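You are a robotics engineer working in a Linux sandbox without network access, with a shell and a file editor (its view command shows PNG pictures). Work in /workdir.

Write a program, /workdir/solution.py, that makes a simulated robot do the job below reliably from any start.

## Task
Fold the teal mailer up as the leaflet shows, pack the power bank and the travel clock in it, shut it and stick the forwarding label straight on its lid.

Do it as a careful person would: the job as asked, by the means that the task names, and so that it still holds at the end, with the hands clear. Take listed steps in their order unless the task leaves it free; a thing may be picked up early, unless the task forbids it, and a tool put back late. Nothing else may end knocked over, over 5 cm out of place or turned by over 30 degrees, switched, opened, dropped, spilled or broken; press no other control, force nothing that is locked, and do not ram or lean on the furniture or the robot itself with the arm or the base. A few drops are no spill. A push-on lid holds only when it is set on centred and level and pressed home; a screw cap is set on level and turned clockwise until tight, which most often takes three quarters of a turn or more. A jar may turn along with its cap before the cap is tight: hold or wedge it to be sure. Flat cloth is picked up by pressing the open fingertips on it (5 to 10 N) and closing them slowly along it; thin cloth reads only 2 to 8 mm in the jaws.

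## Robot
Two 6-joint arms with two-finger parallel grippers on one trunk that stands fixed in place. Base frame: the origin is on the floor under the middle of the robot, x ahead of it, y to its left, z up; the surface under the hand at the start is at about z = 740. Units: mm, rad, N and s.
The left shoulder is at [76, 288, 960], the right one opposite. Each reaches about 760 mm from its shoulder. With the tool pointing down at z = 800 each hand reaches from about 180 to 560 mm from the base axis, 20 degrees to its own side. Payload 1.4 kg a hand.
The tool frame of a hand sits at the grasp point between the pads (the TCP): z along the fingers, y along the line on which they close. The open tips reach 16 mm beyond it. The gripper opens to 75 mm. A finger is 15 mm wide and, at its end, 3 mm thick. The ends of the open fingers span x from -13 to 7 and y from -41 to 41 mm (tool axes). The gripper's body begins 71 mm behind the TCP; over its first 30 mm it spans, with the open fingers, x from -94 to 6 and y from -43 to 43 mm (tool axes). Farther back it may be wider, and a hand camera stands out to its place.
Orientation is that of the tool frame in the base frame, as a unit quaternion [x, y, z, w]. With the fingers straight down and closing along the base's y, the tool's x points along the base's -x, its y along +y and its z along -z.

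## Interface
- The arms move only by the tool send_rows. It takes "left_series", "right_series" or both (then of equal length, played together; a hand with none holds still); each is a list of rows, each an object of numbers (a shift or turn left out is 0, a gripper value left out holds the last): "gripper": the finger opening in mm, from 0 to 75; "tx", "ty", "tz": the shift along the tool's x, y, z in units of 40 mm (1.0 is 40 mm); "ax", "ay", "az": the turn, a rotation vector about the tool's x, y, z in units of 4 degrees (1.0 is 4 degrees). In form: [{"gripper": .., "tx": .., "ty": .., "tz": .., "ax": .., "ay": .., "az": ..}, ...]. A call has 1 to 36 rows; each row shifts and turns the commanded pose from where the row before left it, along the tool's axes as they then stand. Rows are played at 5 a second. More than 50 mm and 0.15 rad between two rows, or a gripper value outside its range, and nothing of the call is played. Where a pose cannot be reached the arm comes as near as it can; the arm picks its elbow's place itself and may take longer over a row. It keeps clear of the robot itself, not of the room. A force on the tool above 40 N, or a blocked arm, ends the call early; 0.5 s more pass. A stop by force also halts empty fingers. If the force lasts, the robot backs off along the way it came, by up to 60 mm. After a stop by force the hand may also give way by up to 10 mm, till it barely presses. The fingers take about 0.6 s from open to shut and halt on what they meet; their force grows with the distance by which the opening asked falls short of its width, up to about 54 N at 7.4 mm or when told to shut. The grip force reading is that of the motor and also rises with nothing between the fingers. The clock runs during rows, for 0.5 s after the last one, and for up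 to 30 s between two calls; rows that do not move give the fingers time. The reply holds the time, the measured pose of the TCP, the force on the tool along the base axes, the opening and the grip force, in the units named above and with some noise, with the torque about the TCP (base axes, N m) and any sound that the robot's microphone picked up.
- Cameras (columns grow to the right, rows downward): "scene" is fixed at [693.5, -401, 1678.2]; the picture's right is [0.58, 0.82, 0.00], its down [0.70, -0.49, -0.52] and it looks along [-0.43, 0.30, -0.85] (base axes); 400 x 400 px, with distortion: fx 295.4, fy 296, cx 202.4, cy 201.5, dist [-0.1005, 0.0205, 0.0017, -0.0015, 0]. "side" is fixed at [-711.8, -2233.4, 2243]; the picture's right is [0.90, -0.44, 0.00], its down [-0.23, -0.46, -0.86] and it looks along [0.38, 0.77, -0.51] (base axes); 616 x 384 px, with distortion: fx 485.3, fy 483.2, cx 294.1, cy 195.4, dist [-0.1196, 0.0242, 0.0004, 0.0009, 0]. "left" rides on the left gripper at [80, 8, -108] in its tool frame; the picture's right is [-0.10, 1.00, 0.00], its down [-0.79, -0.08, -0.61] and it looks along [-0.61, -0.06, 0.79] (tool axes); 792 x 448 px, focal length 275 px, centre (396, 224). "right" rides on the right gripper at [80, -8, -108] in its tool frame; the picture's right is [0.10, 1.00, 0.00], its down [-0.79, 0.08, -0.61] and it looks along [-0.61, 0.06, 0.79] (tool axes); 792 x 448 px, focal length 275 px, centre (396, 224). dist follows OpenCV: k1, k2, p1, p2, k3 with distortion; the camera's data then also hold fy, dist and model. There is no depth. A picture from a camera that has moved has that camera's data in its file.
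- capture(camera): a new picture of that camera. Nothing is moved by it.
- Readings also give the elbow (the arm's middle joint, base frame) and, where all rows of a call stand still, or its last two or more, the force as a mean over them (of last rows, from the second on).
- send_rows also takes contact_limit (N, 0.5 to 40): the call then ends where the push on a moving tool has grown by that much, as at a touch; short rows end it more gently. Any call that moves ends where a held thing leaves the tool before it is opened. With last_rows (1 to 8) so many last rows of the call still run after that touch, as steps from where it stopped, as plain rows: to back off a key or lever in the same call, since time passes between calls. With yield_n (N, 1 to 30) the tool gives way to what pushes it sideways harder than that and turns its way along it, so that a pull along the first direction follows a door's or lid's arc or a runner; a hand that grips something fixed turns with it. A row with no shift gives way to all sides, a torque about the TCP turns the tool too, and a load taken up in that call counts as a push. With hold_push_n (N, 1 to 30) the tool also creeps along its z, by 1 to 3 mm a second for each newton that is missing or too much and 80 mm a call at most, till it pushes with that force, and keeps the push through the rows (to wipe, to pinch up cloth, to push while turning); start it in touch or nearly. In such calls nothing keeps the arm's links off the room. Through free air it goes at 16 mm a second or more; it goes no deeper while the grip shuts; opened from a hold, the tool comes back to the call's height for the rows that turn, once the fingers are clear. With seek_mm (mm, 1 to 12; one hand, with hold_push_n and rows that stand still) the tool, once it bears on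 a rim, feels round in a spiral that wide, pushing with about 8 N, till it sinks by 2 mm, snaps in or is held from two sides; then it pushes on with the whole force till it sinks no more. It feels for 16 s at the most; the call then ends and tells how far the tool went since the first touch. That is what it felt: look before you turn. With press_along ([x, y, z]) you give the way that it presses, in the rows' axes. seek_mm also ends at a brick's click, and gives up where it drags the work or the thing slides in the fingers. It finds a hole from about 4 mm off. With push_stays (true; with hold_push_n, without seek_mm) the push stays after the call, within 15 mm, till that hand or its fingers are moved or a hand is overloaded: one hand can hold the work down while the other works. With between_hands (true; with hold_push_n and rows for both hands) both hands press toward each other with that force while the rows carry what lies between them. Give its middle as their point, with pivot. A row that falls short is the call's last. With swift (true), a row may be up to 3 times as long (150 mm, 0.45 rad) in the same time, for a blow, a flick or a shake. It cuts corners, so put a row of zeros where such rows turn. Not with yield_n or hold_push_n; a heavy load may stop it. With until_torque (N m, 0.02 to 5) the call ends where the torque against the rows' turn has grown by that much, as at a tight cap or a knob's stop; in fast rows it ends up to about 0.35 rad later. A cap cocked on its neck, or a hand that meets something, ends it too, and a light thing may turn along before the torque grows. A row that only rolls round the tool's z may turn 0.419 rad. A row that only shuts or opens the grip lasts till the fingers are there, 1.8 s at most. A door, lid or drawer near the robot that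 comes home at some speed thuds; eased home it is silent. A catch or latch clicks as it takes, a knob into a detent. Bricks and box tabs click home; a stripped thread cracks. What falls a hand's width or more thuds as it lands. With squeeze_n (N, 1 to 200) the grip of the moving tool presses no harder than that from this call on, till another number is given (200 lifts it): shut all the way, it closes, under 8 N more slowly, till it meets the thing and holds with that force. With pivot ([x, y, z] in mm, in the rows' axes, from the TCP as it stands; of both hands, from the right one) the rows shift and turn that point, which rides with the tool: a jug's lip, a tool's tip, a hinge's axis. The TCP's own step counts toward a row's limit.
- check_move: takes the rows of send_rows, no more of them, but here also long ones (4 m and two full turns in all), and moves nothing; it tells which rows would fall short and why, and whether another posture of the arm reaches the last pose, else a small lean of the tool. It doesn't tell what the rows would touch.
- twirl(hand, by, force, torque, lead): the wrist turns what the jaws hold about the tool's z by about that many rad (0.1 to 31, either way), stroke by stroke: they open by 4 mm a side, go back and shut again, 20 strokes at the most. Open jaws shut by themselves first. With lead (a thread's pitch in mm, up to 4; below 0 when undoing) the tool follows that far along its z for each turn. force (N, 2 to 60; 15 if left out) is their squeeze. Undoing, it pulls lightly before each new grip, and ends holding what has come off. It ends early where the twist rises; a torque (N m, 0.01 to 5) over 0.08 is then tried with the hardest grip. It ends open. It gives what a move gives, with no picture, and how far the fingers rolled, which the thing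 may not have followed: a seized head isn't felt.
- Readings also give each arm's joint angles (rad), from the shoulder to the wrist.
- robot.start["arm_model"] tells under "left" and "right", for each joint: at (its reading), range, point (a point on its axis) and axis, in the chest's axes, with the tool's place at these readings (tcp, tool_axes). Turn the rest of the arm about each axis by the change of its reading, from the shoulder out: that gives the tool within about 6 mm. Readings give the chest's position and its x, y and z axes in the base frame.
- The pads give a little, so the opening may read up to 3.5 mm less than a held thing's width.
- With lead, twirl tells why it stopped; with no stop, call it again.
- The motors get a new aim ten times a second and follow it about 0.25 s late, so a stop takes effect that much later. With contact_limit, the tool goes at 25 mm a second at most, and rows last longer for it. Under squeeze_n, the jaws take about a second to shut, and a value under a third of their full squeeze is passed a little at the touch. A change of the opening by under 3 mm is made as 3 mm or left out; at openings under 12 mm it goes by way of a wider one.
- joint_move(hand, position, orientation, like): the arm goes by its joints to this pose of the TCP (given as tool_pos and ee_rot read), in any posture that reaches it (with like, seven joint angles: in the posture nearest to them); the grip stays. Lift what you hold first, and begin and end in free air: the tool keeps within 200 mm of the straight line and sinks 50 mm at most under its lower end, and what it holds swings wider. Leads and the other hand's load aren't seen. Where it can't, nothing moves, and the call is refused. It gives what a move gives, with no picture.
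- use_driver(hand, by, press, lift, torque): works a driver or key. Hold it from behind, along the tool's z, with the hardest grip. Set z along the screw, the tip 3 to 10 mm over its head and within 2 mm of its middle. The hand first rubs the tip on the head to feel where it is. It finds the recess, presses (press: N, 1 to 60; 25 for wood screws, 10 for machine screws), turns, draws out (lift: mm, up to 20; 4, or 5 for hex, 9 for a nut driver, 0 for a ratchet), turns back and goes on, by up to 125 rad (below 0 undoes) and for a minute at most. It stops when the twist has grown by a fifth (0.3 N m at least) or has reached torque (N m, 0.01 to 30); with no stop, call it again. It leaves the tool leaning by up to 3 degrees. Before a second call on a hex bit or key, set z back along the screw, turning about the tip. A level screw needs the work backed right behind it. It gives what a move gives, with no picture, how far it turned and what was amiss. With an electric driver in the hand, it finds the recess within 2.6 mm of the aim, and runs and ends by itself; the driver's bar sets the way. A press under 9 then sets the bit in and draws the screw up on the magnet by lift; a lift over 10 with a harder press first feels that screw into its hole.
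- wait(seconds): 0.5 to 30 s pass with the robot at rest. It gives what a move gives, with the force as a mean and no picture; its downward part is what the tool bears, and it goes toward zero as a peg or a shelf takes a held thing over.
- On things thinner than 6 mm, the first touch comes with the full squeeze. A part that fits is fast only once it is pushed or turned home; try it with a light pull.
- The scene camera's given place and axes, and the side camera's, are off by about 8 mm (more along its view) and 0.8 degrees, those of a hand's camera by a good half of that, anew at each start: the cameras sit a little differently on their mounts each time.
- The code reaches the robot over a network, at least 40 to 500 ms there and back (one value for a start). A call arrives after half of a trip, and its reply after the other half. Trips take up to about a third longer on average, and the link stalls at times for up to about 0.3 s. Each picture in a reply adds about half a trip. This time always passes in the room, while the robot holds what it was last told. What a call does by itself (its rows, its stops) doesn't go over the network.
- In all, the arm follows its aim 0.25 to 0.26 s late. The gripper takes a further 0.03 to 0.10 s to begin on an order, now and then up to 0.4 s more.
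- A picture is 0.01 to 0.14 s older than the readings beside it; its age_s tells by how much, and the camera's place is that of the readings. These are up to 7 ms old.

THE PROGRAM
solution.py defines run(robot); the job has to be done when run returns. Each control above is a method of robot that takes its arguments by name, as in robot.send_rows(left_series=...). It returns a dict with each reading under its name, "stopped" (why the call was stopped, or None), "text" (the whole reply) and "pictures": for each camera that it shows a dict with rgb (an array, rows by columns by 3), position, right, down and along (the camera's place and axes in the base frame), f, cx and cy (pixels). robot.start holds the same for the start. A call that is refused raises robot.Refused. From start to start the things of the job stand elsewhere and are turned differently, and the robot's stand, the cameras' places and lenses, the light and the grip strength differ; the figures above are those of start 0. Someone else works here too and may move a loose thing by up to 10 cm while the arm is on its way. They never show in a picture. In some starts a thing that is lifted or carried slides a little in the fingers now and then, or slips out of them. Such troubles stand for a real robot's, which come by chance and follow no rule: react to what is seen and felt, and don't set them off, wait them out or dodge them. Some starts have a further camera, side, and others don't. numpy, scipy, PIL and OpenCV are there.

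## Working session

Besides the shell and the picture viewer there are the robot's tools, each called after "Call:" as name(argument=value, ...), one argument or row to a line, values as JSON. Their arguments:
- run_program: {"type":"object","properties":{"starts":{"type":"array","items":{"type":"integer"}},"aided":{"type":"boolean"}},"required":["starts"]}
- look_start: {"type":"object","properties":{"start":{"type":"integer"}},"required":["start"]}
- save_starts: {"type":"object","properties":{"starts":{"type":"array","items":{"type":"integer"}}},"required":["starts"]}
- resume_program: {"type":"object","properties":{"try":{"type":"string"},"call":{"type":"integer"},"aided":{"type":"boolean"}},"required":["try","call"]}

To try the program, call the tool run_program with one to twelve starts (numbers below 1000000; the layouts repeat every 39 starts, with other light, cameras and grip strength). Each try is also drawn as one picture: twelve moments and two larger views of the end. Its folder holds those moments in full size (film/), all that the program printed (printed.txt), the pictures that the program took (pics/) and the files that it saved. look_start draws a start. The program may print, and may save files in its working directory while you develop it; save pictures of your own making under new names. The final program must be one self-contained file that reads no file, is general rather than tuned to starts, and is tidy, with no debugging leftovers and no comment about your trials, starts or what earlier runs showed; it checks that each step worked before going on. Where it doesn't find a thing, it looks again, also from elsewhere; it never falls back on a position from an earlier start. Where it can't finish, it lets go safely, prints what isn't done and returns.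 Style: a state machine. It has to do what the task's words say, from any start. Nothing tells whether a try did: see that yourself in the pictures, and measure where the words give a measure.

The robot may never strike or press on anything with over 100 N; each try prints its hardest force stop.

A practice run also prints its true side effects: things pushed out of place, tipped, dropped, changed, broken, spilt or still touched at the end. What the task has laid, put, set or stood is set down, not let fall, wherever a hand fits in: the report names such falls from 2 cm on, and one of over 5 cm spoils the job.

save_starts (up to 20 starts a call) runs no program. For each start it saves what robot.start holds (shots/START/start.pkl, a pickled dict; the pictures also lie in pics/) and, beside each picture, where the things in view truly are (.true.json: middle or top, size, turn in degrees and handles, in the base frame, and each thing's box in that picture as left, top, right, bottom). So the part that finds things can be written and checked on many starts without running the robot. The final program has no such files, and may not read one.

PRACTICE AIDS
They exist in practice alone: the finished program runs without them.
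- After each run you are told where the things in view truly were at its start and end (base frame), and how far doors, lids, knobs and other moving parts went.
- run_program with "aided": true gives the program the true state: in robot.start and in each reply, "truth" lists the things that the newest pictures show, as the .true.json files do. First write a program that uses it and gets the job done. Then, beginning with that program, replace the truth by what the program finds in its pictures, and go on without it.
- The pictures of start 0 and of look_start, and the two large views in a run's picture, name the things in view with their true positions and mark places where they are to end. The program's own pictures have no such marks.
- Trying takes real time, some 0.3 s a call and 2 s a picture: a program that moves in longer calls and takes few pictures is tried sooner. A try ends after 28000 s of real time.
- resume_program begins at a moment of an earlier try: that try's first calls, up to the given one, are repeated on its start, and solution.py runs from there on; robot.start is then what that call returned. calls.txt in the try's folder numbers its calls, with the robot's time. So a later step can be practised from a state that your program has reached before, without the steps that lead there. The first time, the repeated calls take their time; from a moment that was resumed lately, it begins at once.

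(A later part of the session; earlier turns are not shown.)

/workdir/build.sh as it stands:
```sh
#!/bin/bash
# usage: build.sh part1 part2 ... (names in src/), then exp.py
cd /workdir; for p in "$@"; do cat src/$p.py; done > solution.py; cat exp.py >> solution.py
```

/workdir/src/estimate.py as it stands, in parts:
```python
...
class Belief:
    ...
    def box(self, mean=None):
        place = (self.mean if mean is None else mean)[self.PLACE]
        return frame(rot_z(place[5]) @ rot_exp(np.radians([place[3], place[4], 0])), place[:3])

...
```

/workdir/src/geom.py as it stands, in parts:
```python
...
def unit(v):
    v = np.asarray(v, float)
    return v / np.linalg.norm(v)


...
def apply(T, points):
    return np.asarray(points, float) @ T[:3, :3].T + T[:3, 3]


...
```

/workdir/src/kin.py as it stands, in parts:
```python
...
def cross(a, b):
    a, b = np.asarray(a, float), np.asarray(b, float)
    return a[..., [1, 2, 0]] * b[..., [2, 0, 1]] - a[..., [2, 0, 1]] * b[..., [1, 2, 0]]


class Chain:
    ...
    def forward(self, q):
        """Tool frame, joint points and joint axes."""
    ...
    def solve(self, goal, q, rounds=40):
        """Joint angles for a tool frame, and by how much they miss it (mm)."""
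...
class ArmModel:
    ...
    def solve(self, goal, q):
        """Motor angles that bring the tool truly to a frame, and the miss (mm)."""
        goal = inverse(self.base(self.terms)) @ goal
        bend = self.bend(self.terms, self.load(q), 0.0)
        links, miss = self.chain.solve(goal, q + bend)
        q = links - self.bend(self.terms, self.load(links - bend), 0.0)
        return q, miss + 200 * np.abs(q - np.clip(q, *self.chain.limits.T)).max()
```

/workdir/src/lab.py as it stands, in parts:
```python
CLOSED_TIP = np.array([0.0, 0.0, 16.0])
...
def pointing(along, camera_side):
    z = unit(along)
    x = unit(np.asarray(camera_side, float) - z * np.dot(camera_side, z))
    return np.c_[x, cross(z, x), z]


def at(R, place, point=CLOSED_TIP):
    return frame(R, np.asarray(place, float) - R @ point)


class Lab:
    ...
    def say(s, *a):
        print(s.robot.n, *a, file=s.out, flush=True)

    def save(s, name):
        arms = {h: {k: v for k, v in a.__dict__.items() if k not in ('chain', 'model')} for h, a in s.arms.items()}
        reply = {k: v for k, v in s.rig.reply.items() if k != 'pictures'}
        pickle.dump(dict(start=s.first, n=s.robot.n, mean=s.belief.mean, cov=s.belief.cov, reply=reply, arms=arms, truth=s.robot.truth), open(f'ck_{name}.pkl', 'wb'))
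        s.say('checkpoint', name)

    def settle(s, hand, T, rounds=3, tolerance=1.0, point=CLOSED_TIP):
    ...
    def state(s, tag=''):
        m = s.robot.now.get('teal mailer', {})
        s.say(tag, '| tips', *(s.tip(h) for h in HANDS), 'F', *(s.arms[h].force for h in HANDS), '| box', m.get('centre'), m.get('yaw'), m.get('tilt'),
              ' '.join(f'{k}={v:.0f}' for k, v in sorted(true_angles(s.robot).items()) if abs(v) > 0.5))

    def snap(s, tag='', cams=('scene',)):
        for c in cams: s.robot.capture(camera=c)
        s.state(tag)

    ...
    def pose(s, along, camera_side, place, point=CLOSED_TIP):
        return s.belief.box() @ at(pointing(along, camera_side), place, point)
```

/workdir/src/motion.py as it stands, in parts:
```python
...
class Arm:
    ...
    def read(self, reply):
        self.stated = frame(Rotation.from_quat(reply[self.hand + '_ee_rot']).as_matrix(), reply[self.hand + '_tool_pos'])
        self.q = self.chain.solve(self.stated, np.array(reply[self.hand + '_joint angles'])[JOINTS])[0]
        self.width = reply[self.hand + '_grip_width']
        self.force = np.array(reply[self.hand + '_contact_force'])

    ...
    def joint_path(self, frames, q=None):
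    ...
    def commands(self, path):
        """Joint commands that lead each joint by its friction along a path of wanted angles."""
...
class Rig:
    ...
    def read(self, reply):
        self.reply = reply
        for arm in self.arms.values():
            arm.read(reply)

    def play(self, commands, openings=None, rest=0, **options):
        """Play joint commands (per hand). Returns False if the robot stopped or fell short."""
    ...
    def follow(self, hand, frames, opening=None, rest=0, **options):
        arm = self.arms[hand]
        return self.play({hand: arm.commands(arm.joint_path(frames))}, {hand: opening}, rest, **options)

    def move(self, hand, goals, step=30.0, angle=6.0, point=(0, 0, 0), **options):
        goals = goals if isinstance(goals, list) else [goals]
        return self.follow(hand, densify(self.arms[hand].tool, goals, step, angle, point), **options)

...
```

```bash
cd /workdir/runs; d=$(ls -d 0* | tail -1); echo $d; cat $d/dev.txt; ls $d/pics | tail; tail -3 $d/calls.txt
```

```text
009_start3
39 resumed | tips [-287.2 -223.6  205.4] [69.6 10.5 -0.8] F [ 0.6 -0.4 -1. ] [-0.5 -0.7  5.4] | box [459.0, 50.0, 741.0] -90.0 0 
43 2.1544413326478087
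43 above | tips [ -46.4 -123.9    8.6] [69.5 10.3 -0.8] F [ 2.9 -1.3 -1. ] [-0.3 -0.9  6.6] | box [459.0, 50.0, 741.0] -90.0 0 
44 lift -123 5 | tips [ -47.3 -124.2    3. ] [69.5 10.4 -0.8] F [-2.   0.1  0.8] [-0.3 -0.8  6.6] | box [459.0, 50.0, 741.0] -90.0 0 
45 lift -123 1 | tips [ -46.  -123.1    0.2] [69.5 10.4 -0.8] F [-0.5  0.   2.5] [-0.5 -1.1  7.2] | box [459.0, 50.0, 741.0] -90.0 0 
47 pic | tips [ -46.  -123.1    0.2] [69.5 10.4 -0.8] F [-0.5  0.   2.5] [-0.5 -1.1  7.2] | box [459.0, 50.0, 741.0] -90.0 0 
48 lift -123 -2 | tips [ -46.8 -123.5   -1.7] [69.5 10.6 -1. ] F [ 0.  -1.   4.3] [ 0.  -1.3  5.8] | box [459.0, 50.0, 741.0] -90.0 0 
49 lift -118 -2 | tips [ -46.3 -124.1   -1.9] [69.6 10.6 -1. ] F [-5.5  1.2  3.6] [ 0.4 -1.1  6.1] | box [459.0, 50.0, 741.0] -90.0 0 
50 lift -113 -2 | tips [ -46.3 -124.    -2.1] [69.6 10.6 -1. ] F [-6.8  0.9  3.8] [-0.5 -2.2  6.6] | box [459.0, 50.0, 741.0] -90.0 0 
51 lift -108 -2 | tips [ -46.  -123.6   -2.1] [69.4 10.6 -1. ] F [-6.4  1.1  5.8] [ 0.2 -1.4  6.5] | box [459.0, 50.0, 741.0] -90.0 0 
52 lift -108 -1 | tips [ -46.  -123.5   -2.1] [69.6 10.7 -1. ] F [-7.2  0.5  4.7] [-0.8 -1.4  6.6] | box [459.0, 50.0, 741.0] -90.0 0 
53 lift -108 0 | tips [ -46.6 -113.6   -1. ] [69.1 11.6 -0.9] F [-1.7  0.7  1.8] [-1.2 -1.7  6.6] | box [461.0, 50.0, 741.0] -90.0 0 
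54 lift -108 1 | tips [ -47.5 -113.    -1.2] [69. 12. -1.] F [ 2.5 -2.  -1.4] [-0.9 -1.1  5.8] | box [461.0, 50.0, 741.0] -90.0 0 
56 pic | tips [ -47.5 -113.    -1.2] [69. 12. -1.] F [ 2.5 -2.  -1.4] [-0.9 -1.1  5.8] | box [461.0, 50.0, 741.0] -90.0 0 
57 lift -108 2 | tips [ -45.8 -112.4    0.2] [68.6 12.1 -0.7] F [ 0.5 -1.8 -2. ] [ 0.3 -1.6  6.3] | box [462.0, 51.0, 741.0] -91.0 0 
58 lift -108 3 | tips [ -46.4 -111.4    1.1] [68.6 12.2 -0.8] F [ 0.2 -0.2 -1.3] [-0.5 -1.5  6.4] | box [462.0, 51.0, 741.0] -91.0 0 
59 lift -108 5 | tips [ -45.8 -110.6    2. ] [68.6 12.2 -0.8] F [-0.3 -1.1 -2.8] [-1.1 -0.2  6.3] | box [462.0, 51.0, 741.0] -91.0 0 
60 lift -108 8 | tips [ -46.1 -109.     5.5] [68.5 12.2 -0.8] F [-1.4 -0.7 -2. ] [-0.6 -0.9  6.1] | box [462.0, 51.0, 741.0] -91.0 0 
62 pic | tips [ -46.1 -109.     5.5] [68.5 12.2 -0.8] F [-1.4 -0.7 -2. ] [-0.6 -0.9  6.1] | box [462.0, 51.0, 741.0] -91.0 0 
63 lift -106 14 | tips [ -47.2 -106.4   12.6] [68.5 12.2 -0.8] F [-0.7 -0.5 -2.3] [-0.6 -0.8  6.7] | box [462.0, 51.0, 741.0] -91.0 0 
64 lift -102 20 | tips [ -46.4 -102.8   17. ] [68.4 12.  -0.8] F [-1.4 -1.  -2.7] [ 0.3 -1.3  5.7] | box [462.0, 51.0, 741.0] -91.0 0 
65 lift -95 28 | tips [-47.  -96.2  25.1] [68.6 12.2 -0.8] F [ 0.5 -1.1 -2.4] [-1.  -1.   6.2] | box [462.0, 51.0, 741.0] -91.0 0 
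66 lift -80 35 | tips [-46.4 -77.9  33.9] [68.6 12.2 -0.8] F [-3.9  2.1 -0.1] [ 0.2 -0.8  5.8] | box [462.0, 51.0, 741.0] -91.0 0 
67 lift -60 40 | tips [-45.7 -58.7  38.5] [68.4 12.1 -0.8] F [-4.4  2.7  1.1] [-1.3 -1.   6.8] | box [462.0, 51.0, 741.0] -91.0 0 
69 pic | tips [-45.7 -58.7  38.5] [68.4 12.1 -0.8] F [-4.4  2.7  1.1] [-1.3 -1.   6.8] | box [462.0, 51.0, 741.0] -91.0 0 
69 checkpoint up
70 push -60 | tips [-45.5 -60.2  34.7] [68.4 12.1 -0.8] F [ 0.1 -0.3  1.9] [-1.1 -0.7  5.7] | box [462.0, 51.0, 741.0] -91.0 0 
71 released | tips [ -48.8 -109.6   37.9] [68.4 12.1 -0.8] F [ 3.8 -2.5 -1.4] [-1.5 -1.7  6.1] | box [462.0, 51.0, 741.0] -91.0 0 
72 push -50 | tips [-46.8 -51.   33.7] [68.4 12.2 -0.9] F [-3.8  2.   0.8] [-1.7 -1.   5.9] | box [462.0, 51.0, 741.0] -91.0 0 
73 released | tips [ -48.1 -110.9   38. ] [68.3 12.1 -0.9] F [ 3.6 -2.3 -1.2] [-0.3 -1.2  5.9] | box [463.0, 51.0, 741.0] -91.0 0 
74 push -40 | tips [-45.8 -40.7  33.8] [68.3 12.1 -0.9] F [-4.5  1.   0.6] [ 0.1 -2.   5.6] | box [463.0, 51.0, 741.0] -91.0 0 
75 released | tips [ -47.7 -109.9   38.7] [68.4 12.2 -0.9] F [ 4.1 -1.9 -2.1] [-1.4 -0.3  6.5] | box [463.0, 51.0, 741.0] -91.0 0 
76 push -30 | tips [-45.9 -30.2  35.5] [68.5 12.4 -0.9] F [-4.1  3.   0.8] [-0.4 -1.2  5.8] | box [463.0, 51.0, 741.0] -91.0 0 
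77 released | tips [ -47.9 -110.    38.1] [68.4 12.4 -0.9] F [ 5.6 -2.5 -2. ] [-0.9 -1.1  6.1] | box [463.0, 51.0, 741.0] -91.0 0 
78 push -20 | tips [-46.3 -20.8  34.4] [68.4 12.4 -0.9] F [-5.2  2.2  0.9] [-1.  -0.4  6.9] | box [463.0, 51.0, 741.0] -91.0 0 
79 released | tips [ -49.  -110.1   37.9] [68.4 12.4 -0.9] F [ 5.  -2.6 -1.4] [-0.9 -1.1  6.4] | box [463.0, 51.0, 741.0] -91.0 0 
81 end | tips [ -49.  -110.1   37.9] [68.4 12.4 -0.9] F [ 5.  -2.6 -1.4] [-0.9 -1.1  6.4] | box [463.0, 51.0, 741.0] -91.0 0 
83 later | tips [ -49.  -110.1   37.9] [68.4 12.4 -0.9] F [ 5.  -2.6 -1.4] [-0.9 -1.1  6.4] | box [463.0, 51.0, 741.0] -91.0 0 
083_left.json
083_left.png
084_scene.json
084_scene.png
098_left.json
098_left.png
099_scene.json
099_scene.png
102_scene.json
102_scene.png
81 130.6 s capture
82 141.2 s wait
83 141.3 s capture
```

```bash
cd /workdir/runs/009_start3/pics; ls *left.png; cat /workdir/tmp/mont.py; python3 - <<'E'
import cv2,glob,numpy as np
fs=sorted(glob.glob('*_left.png'))[1:]
fs=[f for f in fs if not f.startswith('000')][-5:-2]
print(fs)
ims=[cv2.resize(cv2.imread(f)[140:260,316:476],None,fx=4,fy=4,interpolation=cv2.INTER_CUBIC) for f in fs]
cv2.imwrite('/workdir/tmp/a.png',np.vstack([np.hstack(ims[:2]),np.hstack([ims[2],cv2.resize(cv2.imread(fs[1]),(640,480))])]))
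E
```

```text
059_left.png
069_left.png
075_left.png
083_left.png
098_left.png
import cv2,numpy as np,sys
def mont(files,cols,scale=1.0,labels=None):
    ims=[]
    for i,f in enumerate(files):
        im=cv2.imread(f) if isinstance(f,str) else f.copy()
        im=cv2.resize(im,None,fx=scale,fy=scale,interpolation=cv2.INTER_AREA if scale<1 else cv2.INTER_CUBIC)
        if labels is not None: cv2.putText(im,str(labels[i]),(4,18),0,0.55,(0,0,0),3);cv2.putText(im,str(labels[i]),(4,18),0,0.55,(0,255,255),1)
        ims.append(im)
    h=max(i.shape[0] for i in ims);w=max(i.shape[1] for i in ims)
    rows=(len(ims)+cols-1)//cols
    out=np.zeros((rows*h,cols*w,3),np.uint8)
    for i,im in enumerate(ims):
        out[i//cols*h:i//cols*h+im.shape[0],i%cols*w:i%cols*w+im.shape[1]]=im
    return out
['069_left.png', '075_left.png']Traceback (most recent call last):
  File "<stdin>", line 6, in <module>
IndexError: list index out of range
```

View /workdir/tmp/a.png

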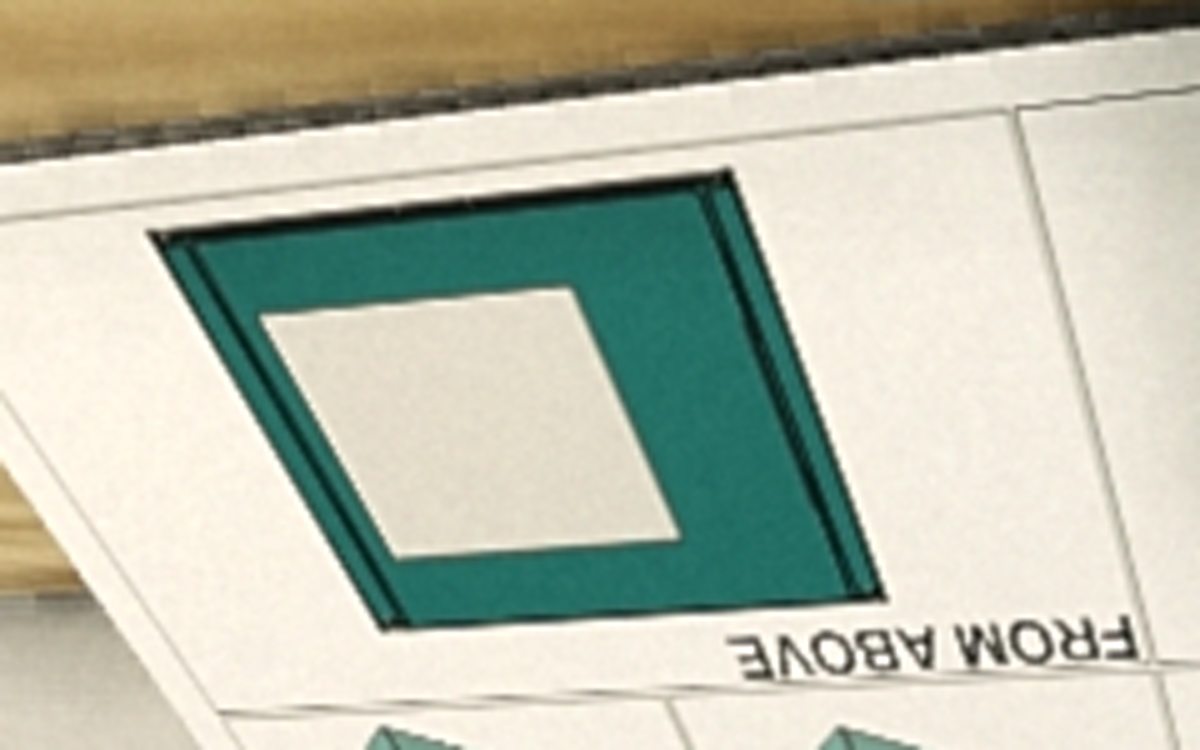

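```bash
cd /workdir/runs/009_start3/pics; python3 - <<'E'
import cv2,glob,numpy as np
fs=sorted(glob.glob('*_left.png'))
ims=[cv2.resize(cv2.imread(f)[140:260,316:476],None,fx=4,fy=4,interpolation=cv2.INTER_CUBIC) for f in fs]
cv2.imwrite('/workdir/tmp/a.png',np.vstack([np.hstack(ims[:2]),np.hstack([ims[2],cv2.resize(cv2.imread(fs[1]),(640,480))])]))
E
```

```text
(no output)
```

View /workdir/tmp/a.png

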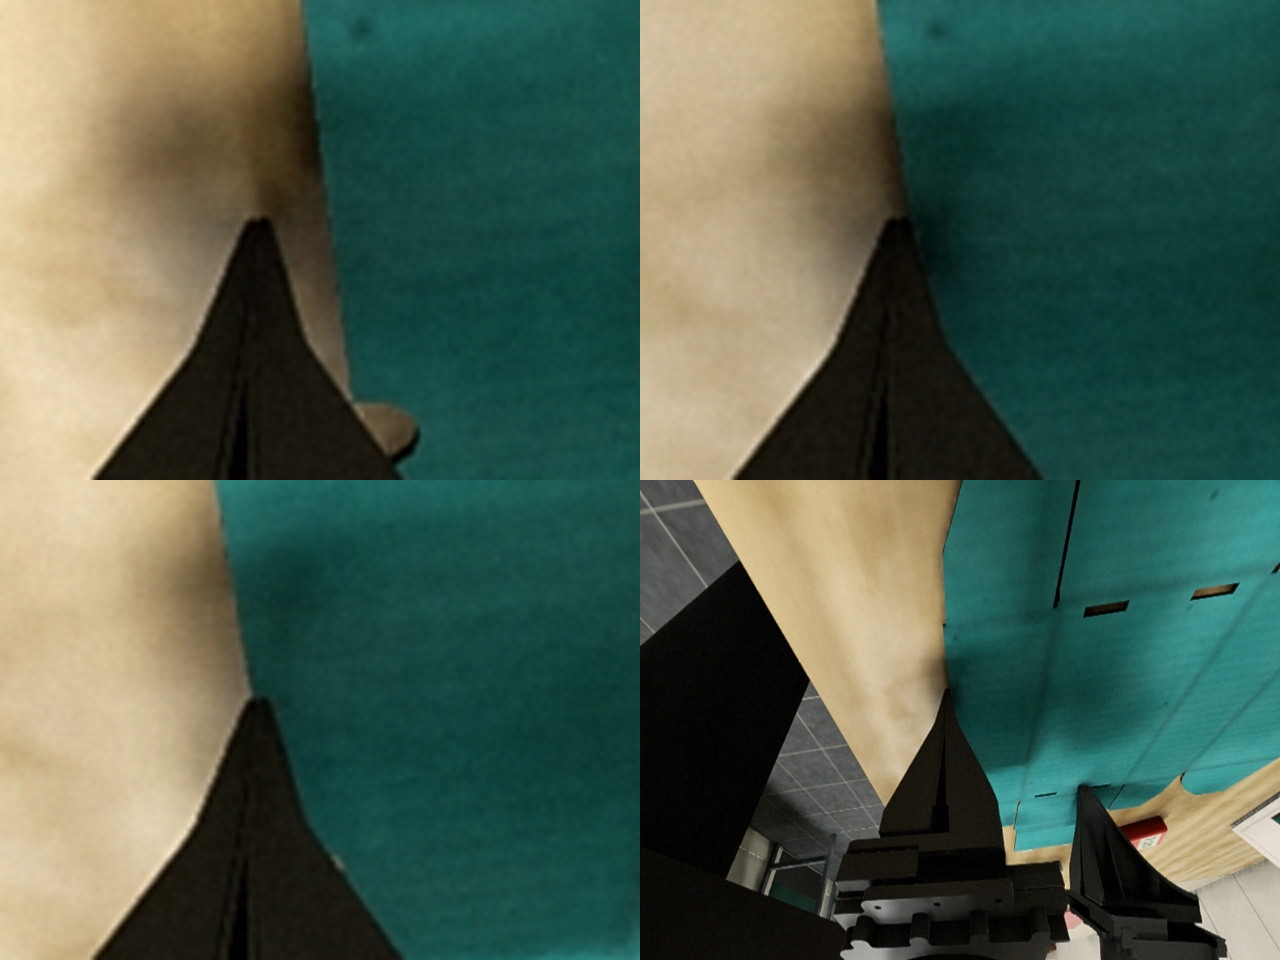

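```bash
cd /workdir; python3 - <<'E'
p='/workdir/src/lab.py';s=open(p).read()
s+='''
    STIFF = np.array([55, 70, 70, 22, 12, 12.0])

    def urge(s, hand, frames, force, way=None, point=CLOSED_TIP, **kw):
        """Follow frames while bearing with a force (box axes) at the point."""
        arm = s.arms[hand]; B = s.belief.box()[:3, :3]; out = []
        path = arm.joint_path(frames); forces = np.broadcast_to(np.asarray(force, float), (len(path), 3))
        plain = arm.commands(path)
        for q, f, c in zip(path, forces, plain):
            T, P, A = arm.chain.forward(q); J = cross(A, apply(T, point) - P)
            if way is not None:
                rate = np.linalg.solve(np.r_[J.T, A.T], np.r_[B @ unit(way), 0, 0, 0])
                c = q + arm.bias + arm.friction * np.clip(rate * 2500, -1, 1)
            out.append(c + (J @ (B @ f)) / 1000 / s.STIFF)
        opening = kw.pop('opening', None)
        return s.rig.play({hand: out}, {hand: opening}, **kw)
'''
open(p,'w').write(s)
E
cat > exp.py <<'E'


def run(robot):
    L = Lab(robot, '/workdir/runs/008_start3/ck_held.pkl'); rig = L.rig
    L.snap('resumed', ('left',))
    t = np.radians(22)
    lift = lambda x, z: L.pose([np.sin(t), 0, -np.cos(t)], [0, -1, 0], [x, 10, z])
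    rig.move('left', [lift(-223, 120), lift(-223, 10)], opening=0, rest=2, point=CLOSED_TIP); L.say(L.settle('left', lift(-223, 10))); L.snap('above', ('left',))
    for z in (5, 1, -2, -4):
        rig.follow('left', [lift(-223, z)], rest=2); L.state(f'down {z}')
    for f in (-2, -1, 0, 1):
        L.urge('left', [lift(-219, -1.5)], (3, 0, f), way=(1, 0, 0), rest=2); L.state(f'force {f}')
    L.snap('pic', ('left',))
    for x, z in ((-219, 0), (-219, 2), (-219, 5), (-218, 10), (-216, 20), (-213, 30), (-205, 45)):
        L.urge('left', [lift(x, z)], (3, 0, 0.5), way=(0.3, 0, 1), rest=2); L.state(f'lift {x} {z}')
        if z in (5, 20, 45): L.snap('pic', ('left',))
    L.save('up')
    for x in (-180, -150, -120, -90):
        rig.move('left', lift(x, 40), rest=2, step=10); L.snap(f'push {x}', ('left',))
    rig.move('left', lift(-200, 40), rest=2, step=15); L.snap('released', ('left',))
    L.robot.wait(seconds=10); L.snap('later')
E
./build.sh geom kin model edges estimate motion dev lab; python3 -c "import solution"; cat > last.sh <<'E'
#!/bin/bash
cd /workdir/runs; d=$(ls -d [0-9]* | tail -1); echo $d; cat $d/dev.txt | cut -c1-${1:-260}; grep -A12 Traceback $d/printed.txt
E
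chmod +x last.sh
```

```text
(no output)
```

Call:
resume_program(
  try="008_start3",
  call=38,
  aided=true,
)

```text
start 3: the program ran to its end; ended at 124 s after 37 calls; force stops 0; side effects: parcel is still touched; picture: runs/010_start3/film.png
truly, at the start (base frame, mm): teal mailer middle [458.0, 48.0, 741.0], turned -90.0 degrees; power bank middle [457.0, -260.0, 748.0], turned -92.0 degrees; teal mailer inside top [462.0, 48.0, 743.0], turned -90.0 degrees; travel clock middle [588.0, -161.0, 749.0], turned -71.0 degrees; forwarding label middle [588.0, 305.0, 815.0], turned -66.0 degrees; teal mailer left front ear middle [371.0, 157.0, 741.0], turned to -0.0 degrees (shut 90.0, open 0.0); teal mailer front wall middle [371.0, 47.0, 741.0], turned to 0.0 degrees (shut 90.0, open 0.0); teal mailer left outer wall middle [457.0, 168.0, 741.0], turned to -0.0 degrees (shut 90.0, open 0.0); teal mailer left wall top middle [457.0, 203.0, 741.0], turned to -0.0 degrees (shut 90.0, open 0.0); teal mailer left inner wall middle [457.0, 237.0, 741.0], turned to 0.0 degrees (shut 90.0, open 0.0); teal mailer right front ear middle [373.0, -63.0, 741.0], turned to -0.0 degrees (shut 90.0, open 0.0); teal mailer left back ear middle [544.0, 159.0, 741.0], turned to 0.0 degrees (shut 90.0, open 0.0); teal mailer right outer wall middle [459.0, -72.0, 741.0], turned to -0.0 degrees (shut 90.0, open 0.0); teal mailer back wall middle [546.0, 49.0, 741.0], turned to -0.0 degrees (shut 90.0, open 0.0); teal mailer right wall top middle [460.0, -107.0, 741.0], turned to -0.0 degrees (shut 90.0, open 0.0); teal mailer right back ear middle [546.0, -61.0, 741.0], turned to -0.0 degrees (shut 90.0, open 0.0)
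truly, at the end (base frame, mm): teal mailer middle [460.0, 50.0, 741.0], turned -90.0 degrees; power bank middle [457.0, -260.0, 748.0], turned -92.0 degrees; teal mailer inside top [464.0, 50.0, 743.0], turned -90.0 degrees; travel clock middle [588.0, -161.0, 749.0], turned -71.0 degrees; forwarding label middle [588.0, 305.0, 815.0], turned -66.0 degrees; teal mailer right outer wall middle [461.0, -70.0, 741.0], turned to 0.0 degrees (shut 90.0, open 0.0); teal mailer left inner wall middle [458.0, 239.0, 742.0], turned to -0.0 degrees (shut 90.0, open 0.0); teal mailer left wall top middle [458.0, 205.0, 742.0], turned to -0.0 degrees (shut 90.0, open 0.0); teal mailer right wall top middle [461.0, -105.0, 741.0], turned to -0.0 degrees (shut 90.0, open 0.0); teal mailer right back ear middle [547.0, -59.0, 741.0], turned to 0.0 degrees (shut 90.0, open 0.0); teal mailer right front ear middle [374.0, -61.0, 742.0], turned to 0.0 degrees (shut 90.0, open 0.0); teal mailer left outer wall middle [459.0, 170.0, 742.0], turned to 0.0 degrees (shut 90.0, open 0.0); teal mailer right inner wall middle [461.0, -139.0, 742.0], turned to -0.0 degrees (shut 90.0, open 0.0); teal mailer back wall middle [548.0, 51.0, 741.0], turned to 0.0 degrees (shut 90.0, open 0.0); teal mailer front wall middle [372.0, 49.0, 742.0], turned to 0.0 degrees (shut 90.0, open 0.0); teal mailer left back ear middle [545.0, 161.0, 742.0], turned to -0.0 degrees (shut 90.0, open 0.0)
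truly, parts that move: teal mailer left front ear turns from 90 (shut) to 0 (open) degrees: -0 at the start, -0 to -0 on the way, -0 at the end; teal mailer front wall turns from 90 (shut) to 0 (open) degrees: 0 at the start, 0 to 0 on the way, 0 at the end; teal mailer left outer wall turns from 90 (shut) to 0 (open) degrees: -0 at the start, -0 to -0 on the way, 0 at the end; teal mailer left wall top turns from 90 (shut) to 0 (open) degrees: -0 at the start, -0 to -0 on the way, -0 at the end; teal mailer left inner wall turns from 90 (shut) to 0 (open) degrees: 0 at the start, 0 to 0 on the way, -0 at the end; teal mailer right front ear turns from 90 (shut) to 0 (open) degrees: -0 at the start, -0 to -0 on the way, 0 at the end; teal mailer left back ear turns from 90 (shut) to 0 (open) degrees: 0 at the start, 0 to 0 on the way, -0 at the end; teal mailer right outer wall turns from 90 (shut) to 0 (open) degrees: -0 at the start, -0 to -0 on the way, 0 at the end
```

```bash
cd /workdir; ./last.sh
```

```text
010_start3
39 resumed | tips [-287.2 -223.6  205.4] [69.6 10.5 -0.8] F [ 0.6 -0.4 -1. ] [-0.5 -0.7  5.4] | box [459.0, 50.0, 741.0] -90.0 0 
43 1.9248953082419205
44 above | tips [-224.     9.     8.7] [69.5 10.4 -0.8] F [ 5.   1.9 -1.1] [-0.4 -1.   6.4] | box [459.0, 50.0, 741.0] -90.0 0 
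45 down 5 | tips [-223.3    9.7    6.4] [69.4 10.4 -0.8] F [-6.5 -1.   2.6] [-0.6 -1.5  6.5] | box [459.0, 50.0, 741.0] -90.0 0 
46 down 1 | tips [-223.1   10.2    1.1] [69.4 10.4 -0.8] F [0.2 0.  1.6] [-0.4 -1.2  7.1] | box [459.0, 50.0, 741.0] -90.0 0 
47 down -2 | tips [-224.    10.6    0. ] [69.3 10.6 -1. ] F [1.3 0.  2.6] [-0.7 -0.8  7.4] | box [459.0, 50.0, 741.0] -90.0 0 
48 down -4 | tips [-224.2   11.5   -0.1] [69.5 10.7 -1.1] F [-4.9  0.2  3.2] [-0.6 -1.1  6.9] | box [459.0, 50.0, 741.0] -90.0 0 
49 force -2 | tips [-223.2   10.6   -0.6] [69.4 10.6 -1.1] F [6.1 7.2 1.6] [-0.6 -0.9  6.2] | box [459.0, 50.0, 741.0] -90.0 0 
50 force -1 | tips [-223.1   10.6   -0.6] [69.4 10.6 -1.1] F [5.3 5.8 1.7] [ 0.2 -1.5  6.7] | box [459.0, 50.0, 741.0] -90.0 0 
51 force 0 | tips [-223.    10.4   -0.6] [69.4 10.6 -1.1] F [ 6.4  6.8 -0.1] [-0.8 -1.5  6.7] | box [459.0, 50.0, 741.0] -90.0 0 
52 force 1 | tips [-222.9   10.3   -0.6] [69.6 10.7 -1.1] F [ 5.9  5.8 -0.4] [-1.2 -2.1  6. ] | box [459.0, 50.0, 741.0] -90.0 0 
53 pic | tips [-222.9   10.3   -0.6] [69.6 10.7 -1.1] F [ 5.9  5.8 -0.4] [-1.2 -2.1  6. ] | box [459.0, 50.0, 741.0] -90.0 0 
54 lift -219 0 | tips [-223.     9.7   -0.3] [69.4 10.7 -1.1] F [ 4.7  5.4 -1.2] [-0.8 -0.8  6.6] | box [459.0, 50.0, 741.0] -90.0 0 
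55 lift -219 2 | tips [-203.6    7.2    3.5] [69.5 10.7 -1.1] F [ 2.5  0.5 -2.1] [-0.2 -1.1  6.3] | box [459.0, 50.0, 741.0] -90.0 0 
56 lift -219 5 | tips [-203.7    5.6    3.8] [69.5 10.7 -1.1] F [ 3.3  0.8 -2.2] [-1.1 -1.2  7.6] | box [459.0, 50.0, 741.0] -90.0 0 
57 pic | tips [-203.7    5.6    3.8] [69.5 10.7 -1.1] F [ 3.3  0.8 -2.2] [-1.1 -1.2  7.6] | box [459.0, 50.0, 741.0] -90.0 0 
58 lift -218 10 | tips [-203.5    2.5    6.7] [69.6 10.8 -1.1] F [-0.4  0.7 -2.7] [-1.  -1.4  6.2] | box [459.0, 50.0, 741.0] -90.0 0 
59 lift -216 20 | tips [-202.7    3.2   18.4] [69.6 10.8 -1.1] F [-0.5  1.1 -1.7] [-1.4 -0.7  5.7] | box [459.0, 50.0, 741.0] -90.0 0 
60 pic | tips [-202.7    3.2   18.4] [69.6 10.8 -1.1] F [-0.5  1.1 -1.7] [-1.4 -0.7  5.7] | box [459.0, 50.0, 741.0] -90.0 0 
61 lift -213 30 | tips [-201.4    7.1   28.8] [69.5 10.8 -1.1] F [-0.1  0.4 -2.8] [-0.7 -1.1  6.7] | box [459.0, 50.0, 741.0] -90.0 0 
62 lift -205 45 | tips [-191.8    7.    43.4] [69.5 10.8 -1.1] F [ 1.1  0.9 -2.4] [-1.3 -1.4  6.2] | box [459.0, 50.0, 741.0] -90.0 0 
63 pic | tips [-191.8    7.    43.4] [69.5 10.8 -1.1] F [ 1.1  0.9 -2.4] [-1.3 -1.4  6.2] | box [459.0, 50.0, 741.0] -90.0 0 
63 checkpoint up
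65 push -180 | tips [-180.7    8.1   35.9] [69.6 10.9 -1.1] F [ 5.9  0.7 -1. ] [-1.5 -1.9  6.6] | box [459.0, 50.0, 741.0] -90.0 0 
67 push -150 | tips [-151.7    8.8   36.1] [69.4 10.9 -1.1] F [-0.3  1.  -2.8] [ 0.1 -1.   6. ] | box [459.0, 50.0, 741.0] -90.0 0 
69 push -120 | tips [-122.3   10.    40.2] [69.4 10.9 -1.1] F [-0.7  0.8 -1.2] [-1.1 -1.5  6.5] | box [460.0, 50.0, 741.0] -90.0 0 
71 push -90 | tips [-91.1   9.4  41. ] [69.5 10.9 -1.1] F [-6.8  1.4  1.4] [-0.7 -1.6  6.9] | box [460.0, 50.0, 741.0] -90.0 0 
73 released | tips [-203.    11.    39.4] [69.3 10.9 -1.1] F [-6.5 -1.2  0.7] [-1.  -0.3  6.3] | box [460.0, 50.0, 741.0] -90.0 0 
75 later | tips [-203.    11.    39.4] [69.3 10.9 -1.1] F [-6.5 -1.2  0.7] [-1.  -0.3  6.3] | box [460.0, 50.0, 741.0] -90.0 0 
```

```bash
cd /workdir; cat > exp.py <<'E'


def run(robot):
    L = Lab(robot, '/workdir/runs/008_start3/ck_cal.pkl'); rig = L.rig; arm = L.arms['left']
    L.snap('resumed')
    def hand(y, z, tilt, w):
        t = np.radians(tilt)
        R = pointing([0.15, -np.sin(t), -np.cos(t)], [-1, 0, 0])
        s = np.sign(R[1, 1])
        return L.belief.box() @ at(R, [-45, y, z], np.array([0, s * w / 2, 16]))
    rig.move('left', [hand(-48, 80, 0, 75), hand(-48, 10, 0, 75)], opening=75, rest=2); L.say(L.settle('left', hand(-48, 10, 0, 75))); L.snap('above', ('left',))
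    for z in (5, 1, -3, -8):
        rig.follow('left', [hand(-48, z, 0, 75)], rest=2); L.state(f'down {z}')
    L.snap('pic', ('left',))
    for w in (70, 65, 60):
        rig.follow('left', [hand(-48, -8, 0, w)], opening=w, rest=3); L.snap(f'close {w} {arm.width}', ('left',))
    L.save('closed')
    for tilt, w in ((-4, 60), (-8, 60), (-14, 56), (-20, 52), (-26, 46), (-30, 38), (-30, 28), (-25, 18), (-10, 10), (0, 0)):
        rig.follow('left', [hand(-48, -6, tilt, w)], opening=w, rest=2); L.state(f'roll {tilt} {w} {arm.width}')
        if tilt in (-8, -20, -25): L.snap('pic', ('left',))
    L.snap('end', ('left', 'scene'))
    rig.follow('left', [hand(-48, -6, 0, 0)], opening=60, rest=4); L.snap('open', ('left',))
    L.robot.wait(seconds=10); L.snap('later')
E
./build.sh geom kin model edges estimate motion dev lab; python3 -c "import solution"
```

```text
(no output)
```

Call:
resume_program(
  try="008_start3",
  call=28,
  aided=true,
)

```text
start 3: the program ran to its end; ended at 103 s after 36 calls; force stops 2, the hardest at 40 N; side effects: parcel front is still touched; picture: runs/011_start3/film.png
truly, at the start (base frame, mm): teal mailer middle [458.0, 48.0, 741.0], turned -90.0 degrees; power bank middle [457.0, -260.0, 748.0], turned -92.0 degrees; teal mailer inside top [462.0, 48.0, 743.0], turned -90.0 degrees; travel clock middle [588.0, -161.0, 749.0], turned -71.0 degrees; forwarding label middle [588.0, 305.0, 815.0], turned -66.0 degrees; teal mailer left front ear middle [371.0, 157.0, 741.0], turned to -0.0 degrees (shut 90.0, open 0.0); teal mailer front wall middle [371.0, 47.0, 741.0], turned to 0.0 degrees (shut 90.0, open 0.0); teal mailer left outer wall middle [457.0, 168.0, 741.0], turned to -0.0 degrees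 (shut 90.0, open 0.0); teal mailer left wall top middle [457.0, 203.0, 741.0], turned to -0.0 degrees (shut 90.0, open 0.0); teal mailer left inner wall middle [457.0, 237.0, 741.0], turned to 0.0 degrees (shut 90.0, open 0.0); teal mailer right front ear middle [373.0, -63.0, 741.0], turned to -0.0 degrees (shut 90.0, open 0.0); teal mailer left back ear middle [544.0, 159.0, 741.0], turned to 0.0 degrees (shut 90.0, open 0.0); teal mailer right outer wall middle [459.0, -72.0, 741.0], turned to -0.0 degrees (shut 90.0, open 0.0); teal mailer back wall middle [546.0, 49.0, 741.0], turned to -0.0 degrees (shut 90.0, open 0.0); teal mailer right wall top middle [460.0, -107.0, 741.0], turned to -0.0 degrees (shut 90.0, open 0.0); teal mailer right back ear middle [546.0, -61.0, 741.0], turned to -0.0 degrees (shut 90.0, open 0.0)
truly, at the end (base frame, mm): teal mailer middle [505.0, 43.0, 742.0], turned -90.0 degrees; power bank middle [457.0, -260.0, 748.0], turned -92.0 degrees; teal mailer inside top [509.0, 43.0, 743.0], turned -90.0 degrees; travel clock middle [600.0, -163.0, 749.0], turned -75.0 degrees; forwarding label middle [588.0, 305.0, 815.0], turned -66.0 degrees; teal mailer front wall middle [418.0, 43.0, 741.0], turned to 0.0 degrees (shut 90.0, open 0.0); teal mailer left front ear middle [418.0, 152.0, 742.0], turned to 0.2 degrees (shut 90.0, open 0.0); teal mailer left outer wall middle [505.0, 163.0, 742.0], turned to 0.0 degrees (shut 90.0, open 0.0); teal mailer left wall top middle [505.0, 198.0, 742.0], turned to 0.0 degrees (shut 90.0, open 0.0); teal mailer right front ear middle [419.0, -67.0, 742.0], turned to 0.6 degrees (shut 90.0, open 0.0); teal mailer left inner wall middle [505.0, 232.0, 742.0], turned to 0.0 degrees (shut 90.0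, open 0.0); teal mailer right outer wall middle [506.0, -77.0, 742.0], turned to 0.0 degrees (shut 90.0, open 0.0); teal mailer back wall middle [594.0, 43.0, 742.0], turned to -0.0 degrees (shut 90.0, open 0.0); teal mailer left back ear middle [592.0, 153.0, 742.0], turned to 0.0 degrees (shut 90.0, open 0.0); teal mailer right wall top middle [506.0, -112.0, 742.0], turned to 0.0 degrees (shut 90.0, open 0.0); teal mailer right back ear middle [592.0, -67.0, 742.0], turned to 0.2 degrees (shut 90.0, open 0.0)
truly, parts that move: teal mailer left front ear turns from 90 (shut) to 0 (open) degrees: -0 at the start, -0 to 0.2 on the way, 0.2 at the end; teal mailer front wall turns from 90 (shut) to 0 (open) degrees: 0 at the start, -0.1 to 0 on the way, 0 at the end; teal mailer left outer wall turns from 90 (shut) to 0 (open) degrees: -0 at the start, -0 to 0.1 on the way, 0 at the end; teal mailer left wall top turns from 90 (shut) to 0 (open) degrees: -0 at the start, -0 to 0.1 on the way, 0 at the end; teal mailer left inner wall turns from 90 (shut) to 0 (open) degrees: 0 at the start, 0 to 0 on the way, 0 at the end; teal mailer right front ear turns from 90 (shut) to 0 (open) degrees: -0 at the start, -0 to 0.6 on the way, 0.6 at the end; teal mailer left back ear turns from 90 (shut) to 0 (open) degrees: 0 at the start, 0 to 0 on the way, 0 at the end; teal mailer right outer wall turns from 90 (shut) to 0 (open) degrees: -0 at the start, -0 to 0.2 on the way, 0 at the end
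   !! 52 stopped in row 3 (left hand): the force on the tool passed its limit at 40 N (the readings are from after the stop); the commanded pose is now the measured one
   !! 53 stopped in row 3 (left hand): the force on the tool passed its limit at 40 N (the readings are from after the stop); the commanded pose is now the measured one
```

```bash
cd /workdir; ./last.sh
```

```text
011_start3
29 resumed | tips [-287.1 -224.1  204.5] [ 378.7 -232.3  203.3] F [ 0.5  0.8 -1.1] [ 2.3 -0.4  2.5] | box [458.0, 48.0, 741.0] -90.0 0 
33 1.043726757227854
34 above | tips [-45.4 -84.7  10.5] [ 379.5 -235.3  203.4] F [-3.8  2.7  1.2] [2.4 0.1 1.2] | box [458.0, 48.0, 741.0] -90.0 0 
35 down 5 | tips [-46.5 -85.9   7. ] [ 379.5 -235.4  203.3] F [ 0.5 -0.2  2.3] [2.4 0.6 0.9] | box [458.0, 48.0, 741.0] -90.0 0 
36 down 1 | tips [-46. -86.   2.] [ 379.5 -235.4  203.3] F [-0.5  0.3  2.4] [2.2 0.2 1.3] | box [458.0, 48.0, 741.0] -90.0 0 
37 down -3 | tips [-46.9 -86.    0.8] [ 379.5 -235.5  203.3] F [-5.1  2.3  2.7] [2.7 0.1 0.7] | box [458.0, 48.0, 742.0] -90.0 0 
38 down -8 | tips [-46.1 -86.2   0.8] [ 379.5 -235.5  203.3] F [-3.4  2.4  7.3] [ 2.4 -0.4  0.8] | box [458.0, 48.0, 741.0] -90.0 0 
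39 pic | tips [-46.1 -86.2   0.8] [ 379.5 -235.5  203.3] F [-3.4  2.4  7.3] [ 2.4 -0.4  0.8] | box [458.0, 48.0, 741.0] -90.0 0 
41 close 70 69.6 | tips [-45.9 -84.6   0.6] [ 379.6 -235.5  203.1] F [-5.9  3.1  6.7] [ 2.1 -0.8  0.7] | box [458.0, 48.0, 742.0] -89.0 0 
43 close 65 64.4 | tips [-44.8 -82.5   0.6] [ 379.5 -235.5  203.1] F [-6.2  2.5  7.1] [ 1.6 -0.4  0.6] | box [458.0, 48.0, 742.0] -89.0 0 
45 close 60 60.3 | tips [-44.7 -81.2   0.3] [ 379.6 -235.6  203.1] F [-6.5  2.7  6.3] [ 1.3 -0.8  1. ] | box [457.0, 48.0, 742.0] -89.0 0 
45 checkpoint closed
46 roll -4 60 60.6 | tips [-45.2 -79.6   2.5] [ 379.6 -235.7  203. ] F [ 3.4 -2.6  5.3] [ 1.6 -0.6  0.7] | box [457.0, 48.0, 742.0] -89.0 0 
47 roll -8 60 60.6 | tips [-44.6 -80.4   4.4] [ 379.6 -235.8  203. ] F [ 1.  -1.2  7.6] [ 2.1  0.  -0.1] | box [457.0, 48.0, 742.0] -89.0 0 
48 pic | tips [-44.6 -80.4   4.4] [ 379.6 -235.8  203. ] F [ 1.  -1.2  7.6] [ 2.1  0.  -0.1] | box [457.0, 48.0, 742.0] -89.0 0 
49 roll -14 56 56.5 | tips [-44.5 -81.4   6.8] [ 379.6 -235.8  203. ] F [-2.9 -0.2 20.9] [ 2.8 -0.5  0.5] | box [458.0, 48.0, 742.0] -89.0 0 
50 roll -20 52 51.6 | tips [-43.2 -83.2   8.8] [ 379.6 -235.9  203. ] F [-8.3  0.  26.2] [ 1.7 -0.6  0.8] | box [459.0, 47.0, 742.0] -89.0 0 
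51 pic | tips [-43.2 -83.2   8.8] [ 379.6 -235.9  203. ] F [-8.3  0.  26.2] [ 1.7 -0.6  0.8] | box [459.0, 47.0, 742.0] -89.0 0 
52 roll -26 46 45.5 | tips [-43.  -81.9  11.3] [ 379.2 -235.6  202.8] F [-2.   2.  -0.2] [0.  1.2 0.1] | box [465.0, 47.0, 742.0] -89.0 0 
53 roll -30 38 37.4 | tips [-41.2 -68.   10.8] [ 379.  -235.5  202.8] F [-0.2  0.2  2.2] [-0.4  0.1  0.5] | box [478.0, 46.0, 742.0] -89.0 0 front_earR=1
54 roll -30 28 28.4 | tips [-37.8 -58.5   8.7] [ 379.  -235.5  202.8] F [-8.9 -0.4 19.5] [ 0.   0.9 -0.4] | box [489.0, 44.0, 742.0] -89.0 0 front_earR=1
55 roll -25 18 18.3 | tips [-37.4 -50.5   5.5] [ 379.  -235.5  202.8] F [-6.4  2.9  9.1] [ 0.7 -0.7 -0.9] | box [498.0, 42.0, 742.0] -89.0 0 front_earR=1
56 pic | tips [-37.4 -50.5   5.5] [ 379.  -235.5  202.8] F [-6.4  2.9  9.1] [ 0.7 -0.7 -0.9] | box [498.0, 42.0, 742.0] -89.0 0 front_earR=1
57 roll -10 10 10.1 | tips [-37.5 -47.    2.2] [ 379.  -235.5  202.8] F [-4.3  1.8  4.5] [-0.7  0.3  0.8] | box [502.0, 42.0, 742.0] -89.0 0 front_earR=1
58 roll 0 0 0.0 | tips [-38.3 -50.8   0.5] [ 379.  -235.5  202.8] F [-4.3  1.   4.2] [-0.1  0.8 -0.7] | box [502.0, 42.0, 742.0] -89.0 0 front_earR=1
60 end | tips [-38.3 -50.8   0.5] [ 379.  -235.5  202.8] F [-4.3  1.   4.2] [-0.1  0.8 -0.7] | box [502.0, 42.0, 742.0] -89.0 0 front_earR=1
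62 open | tips [-40.  -69.1   2.8] [ 379.  -235.5  202.8] F [-2.2 -3.7 10.2] [ 0.4  0.2 -0.5] | box [505.0, 43.0, 742.0] -90.0 0 front_earR=1
64 later | tips [-40.  -69.1   2.8] [ 379.  -235.5  202.8] F [-2.2 -3.7 10.2] [ 0.4  0.2 -0.5] | box [505.0, 43.0, 742.0] -90.0 0 front_earR=1
```

```bash
cd /workdir; cat > exp.py <<'E'


def run(robot):
    L = Lab(robot, '/workdir/runs/011_start3/ck_closed.pkl'); rig = L.rig; arm = L.arms['left']
    L.snap('resumed', ('left',))
    def hand(y, z, tilt, w):
        t = np.radians(tilt)
        R = pointing([0.15, -np.sin(t), -np.cos(t)], [-1, 0, 0])
        s = np.sign(R[1, 1])
        return L.belief.box() @ at(R, [-45, y, z], np.array([0, s * w / 2, 16]))
    for tilt, w in ((2, 60), (4, 60), (8, 60), (14, 60), (20, 60), (26, 60), (32, 60)):
        rig.follow('left', [hand(-50, -6, tilt, w)], opening=w, rest=2); L.state(f'roll {tilt} {w} {arm.width}')
        if tilt in (8, 20, 32): L.snap('pic', ('left',))
    L.save('rolled')
    rig.follow('left', [hand(-50, -6, 32, 60)], opening=70, rest=4); L.snap('open', ('left',))
    L.robot.wait(seconds=10); L.snap('later')
E
./build.sh geom kin model edges estimate motion dev lab; python3 -c "import solution"; tail -22 runs/011_start3/calls.txt | head -6
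```

```text
43 75.8 s capture
44 77.3 s send_rows
45 77.4 s capture
46 78.7 s send_rows
47 79.9 s send_rows
48 80.0 s capture
```

Call:
resume_program(
  try="011_start3",
  call=45,
  aided=true,
)

```text
start 3: the program crashed; ended at 85 s after 9 calls; force stops 0; side effects: parcel is still touched; picture: runs/012_start3/film.png
truly, at the start (base frame, mm): teal mailer middle [458.0, 48.0, 741.0], turned -90.0 degrees; power bank middle [457.0, -260.0, 748.0], turned -92.0 degrees; teal mailer inside top [462.0, 48.0, 743.0], turned -90.0 degrees; travel clock middle [588.0, -161.0, 749.0], turned -71.0 degrees; forwarding label middle [588.0, 305.0, 815.0], turned -66.0 degrees; teal mailer left front ear middle [371.0, 157.0, 741.0], turned to -0.0 degrees (shut 90.0, open 0.0); teal mailer front wall middle [371.0, 47.0, 741.0], turned to 0.0 degrees (shut 90.0, open 0.0); teal mailer left outer wall middle [457.0, 168.0, 741.0], turned to -0.0 degrees (shut 90.0, open 0.0); teal mailer left wall top middle [457.0, 203.0, 741.0], turned to -0.0 degrees (shut 90.0, open 0.0); teal mailer left inner wall middle [457.0, 237.0, 741.0], turned to 0.0 degrees (shut 90.0, open 0.0); teal mailer right front ear middle [373.0, -63.0, 741.0], turned to -0.0 degrees (shut 90.0, open 0.0); teal mailer left back ear middle [544.0, 159.0, 741.0], turned to 0.0 degrees (shut 90.0, open 0.0); teal mailer right outer wall middle [459.0, -72.0, 741.0], turned to -0.0 degrees (shut 90.0, open 0.0); teal mailer back wall middle [546.0, 49.0, 741.0], turned to -0.0 degrees (shut 90.0, open 0.0); teal mailer right wall top middle [460.0, -107.0, 741.0], turned to -0.0 degrees (shut 90.0, open 0.0); teal mailer right back ear middle [546.0, -61.0, 741.0],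 turned to -0.0 degrees (shut 90.0, open 0.0)
truly, at the end (base frame, mm): teal mailer middle [459.0, 47.0, 742.0], turned -89.0 degrees; power bank middle [457.0, -260.0, 748.0], turned -92.0 degrees; teal mailer inside top [463.0, 47.0, 743.0], turned -89.0 degrees; travel clock middle [588.0, -161.0, 749.0], turned -71.0 degrees; forwarding label middle [588.0, 305.0, 815.0], turned -66.0 degrees; teal mailer front wall middle [372.0, 46.0, 742.0], turned to 0.0 degrees (shut 90.0, open 0.0); teal mailer left front ear middle [371.0, 156.0, 742.0], turned to 0.0 degrees (shut 90.0, open 0.0); teal mailer left outer wall middle [458.0, 167.0, 742.0], turned to 0.0 degrees (shut 90.0, open 0.0); teal mailer left wall top middle [457.0, 202.0, 742.0], turned to -0.0 degrees (shut 90.0, open 0.0); teal mailer left inner wall middle [457.0, 236.0, 742.0], turned to -0.0 degrees (shut 90.0, open 0.0); teal mailer right front ear middle [374.0, -64.0, 742.0], turned to -0.0 degrees (shut 90.0, open 0.0); teal mailer back wall middle [547.0, 48.0, 742.0], turned to -0.0 degrees (shut 90.0, open 0.0); teal mailer left back ear middle [545.0, 158.0, 742.0], turned to 0.0 degrees (shut 90.0, open 0.0); teal mailer right outer wall middle [461.0, -73.0, 742.0], turned to 0.0 degrees (shut 90.0, open 0.0); teal mailer right wall top middle [461.0, -108.0, 742.0], turned to 0.0 degrees (shut 90.0, open 0.0); teal mailer right back ear middle [547.0, -62.0, 742.0], turned to 0.0 degrees (shut 90.0, open 0.0)
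truly, parts that move: teal mailer left front ear turns from 90 (shut) to 0 (open) degrees: -0 at the start, -0 to -0 on the way, 0 at the end; teal mailer front wall turns from 90 (shut) to 0 (open) degrees: 0 at the start, 0 to 0.1 on the way, 0 at the end; teal mailer left outer wall turns from 90 (shut) to 0 (open) degrees: -0 at the start, -0 to -0 on the way, 0 at the end; teal mailer left wall top turns from 90 (shut) to 0 (open) degrees: -0 at the start, -0 to -0 on the way, -0 at the end; teal mailer left inner wall turns from 90 (shut) to 0 (open) degrees: 0 at the start, 0 to 0 on the way, -0 at the end; teal mailer right front ear turns from 90 (shut) to 0 (open) degrees: -0 at the start, -0 to -0 on the way, -0 at the end; teal mailer left back ear turns from 90 (shut) to 0 (open) degrees: 0 at the start, 0 to 0 on the way, 0 at the end; teal mailer right outer wall turns from 90 (shut) to 0 (open) degrees: -0 at the start, -0 to -0 on the way, 0 at the end
Traceback (most recent call last):
  File "solution.py", line 843, in run
    rig.follow('left', [hand(-50, -6, tilt, w)], opening=w, rest=2); L.state(f'roll {tilt} {w} {arm.width}')
    ~~~~~~~~~~^^^^^^^^^^^^^^^^^^^^^^^^^^^^^^^^^^^^^^^^^^^^^^^^^^^^^
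  File "solution.py", line 690, in follow
    return self.play({hand: arm.commands(arm.joint_path(frames))}, {hand: opening}, rest, **options)
                                         ~~~~~~~~~~~~~~^^^^^^^^
  File "solution.py", line 622, in joint_path
    raise Unreachable(f'the {self.hand} hand cannot reach {np.round(T[:3, 3])}')
<run_path>.Unreachable: the left hand cannot reach [400.  80. 765.]
```

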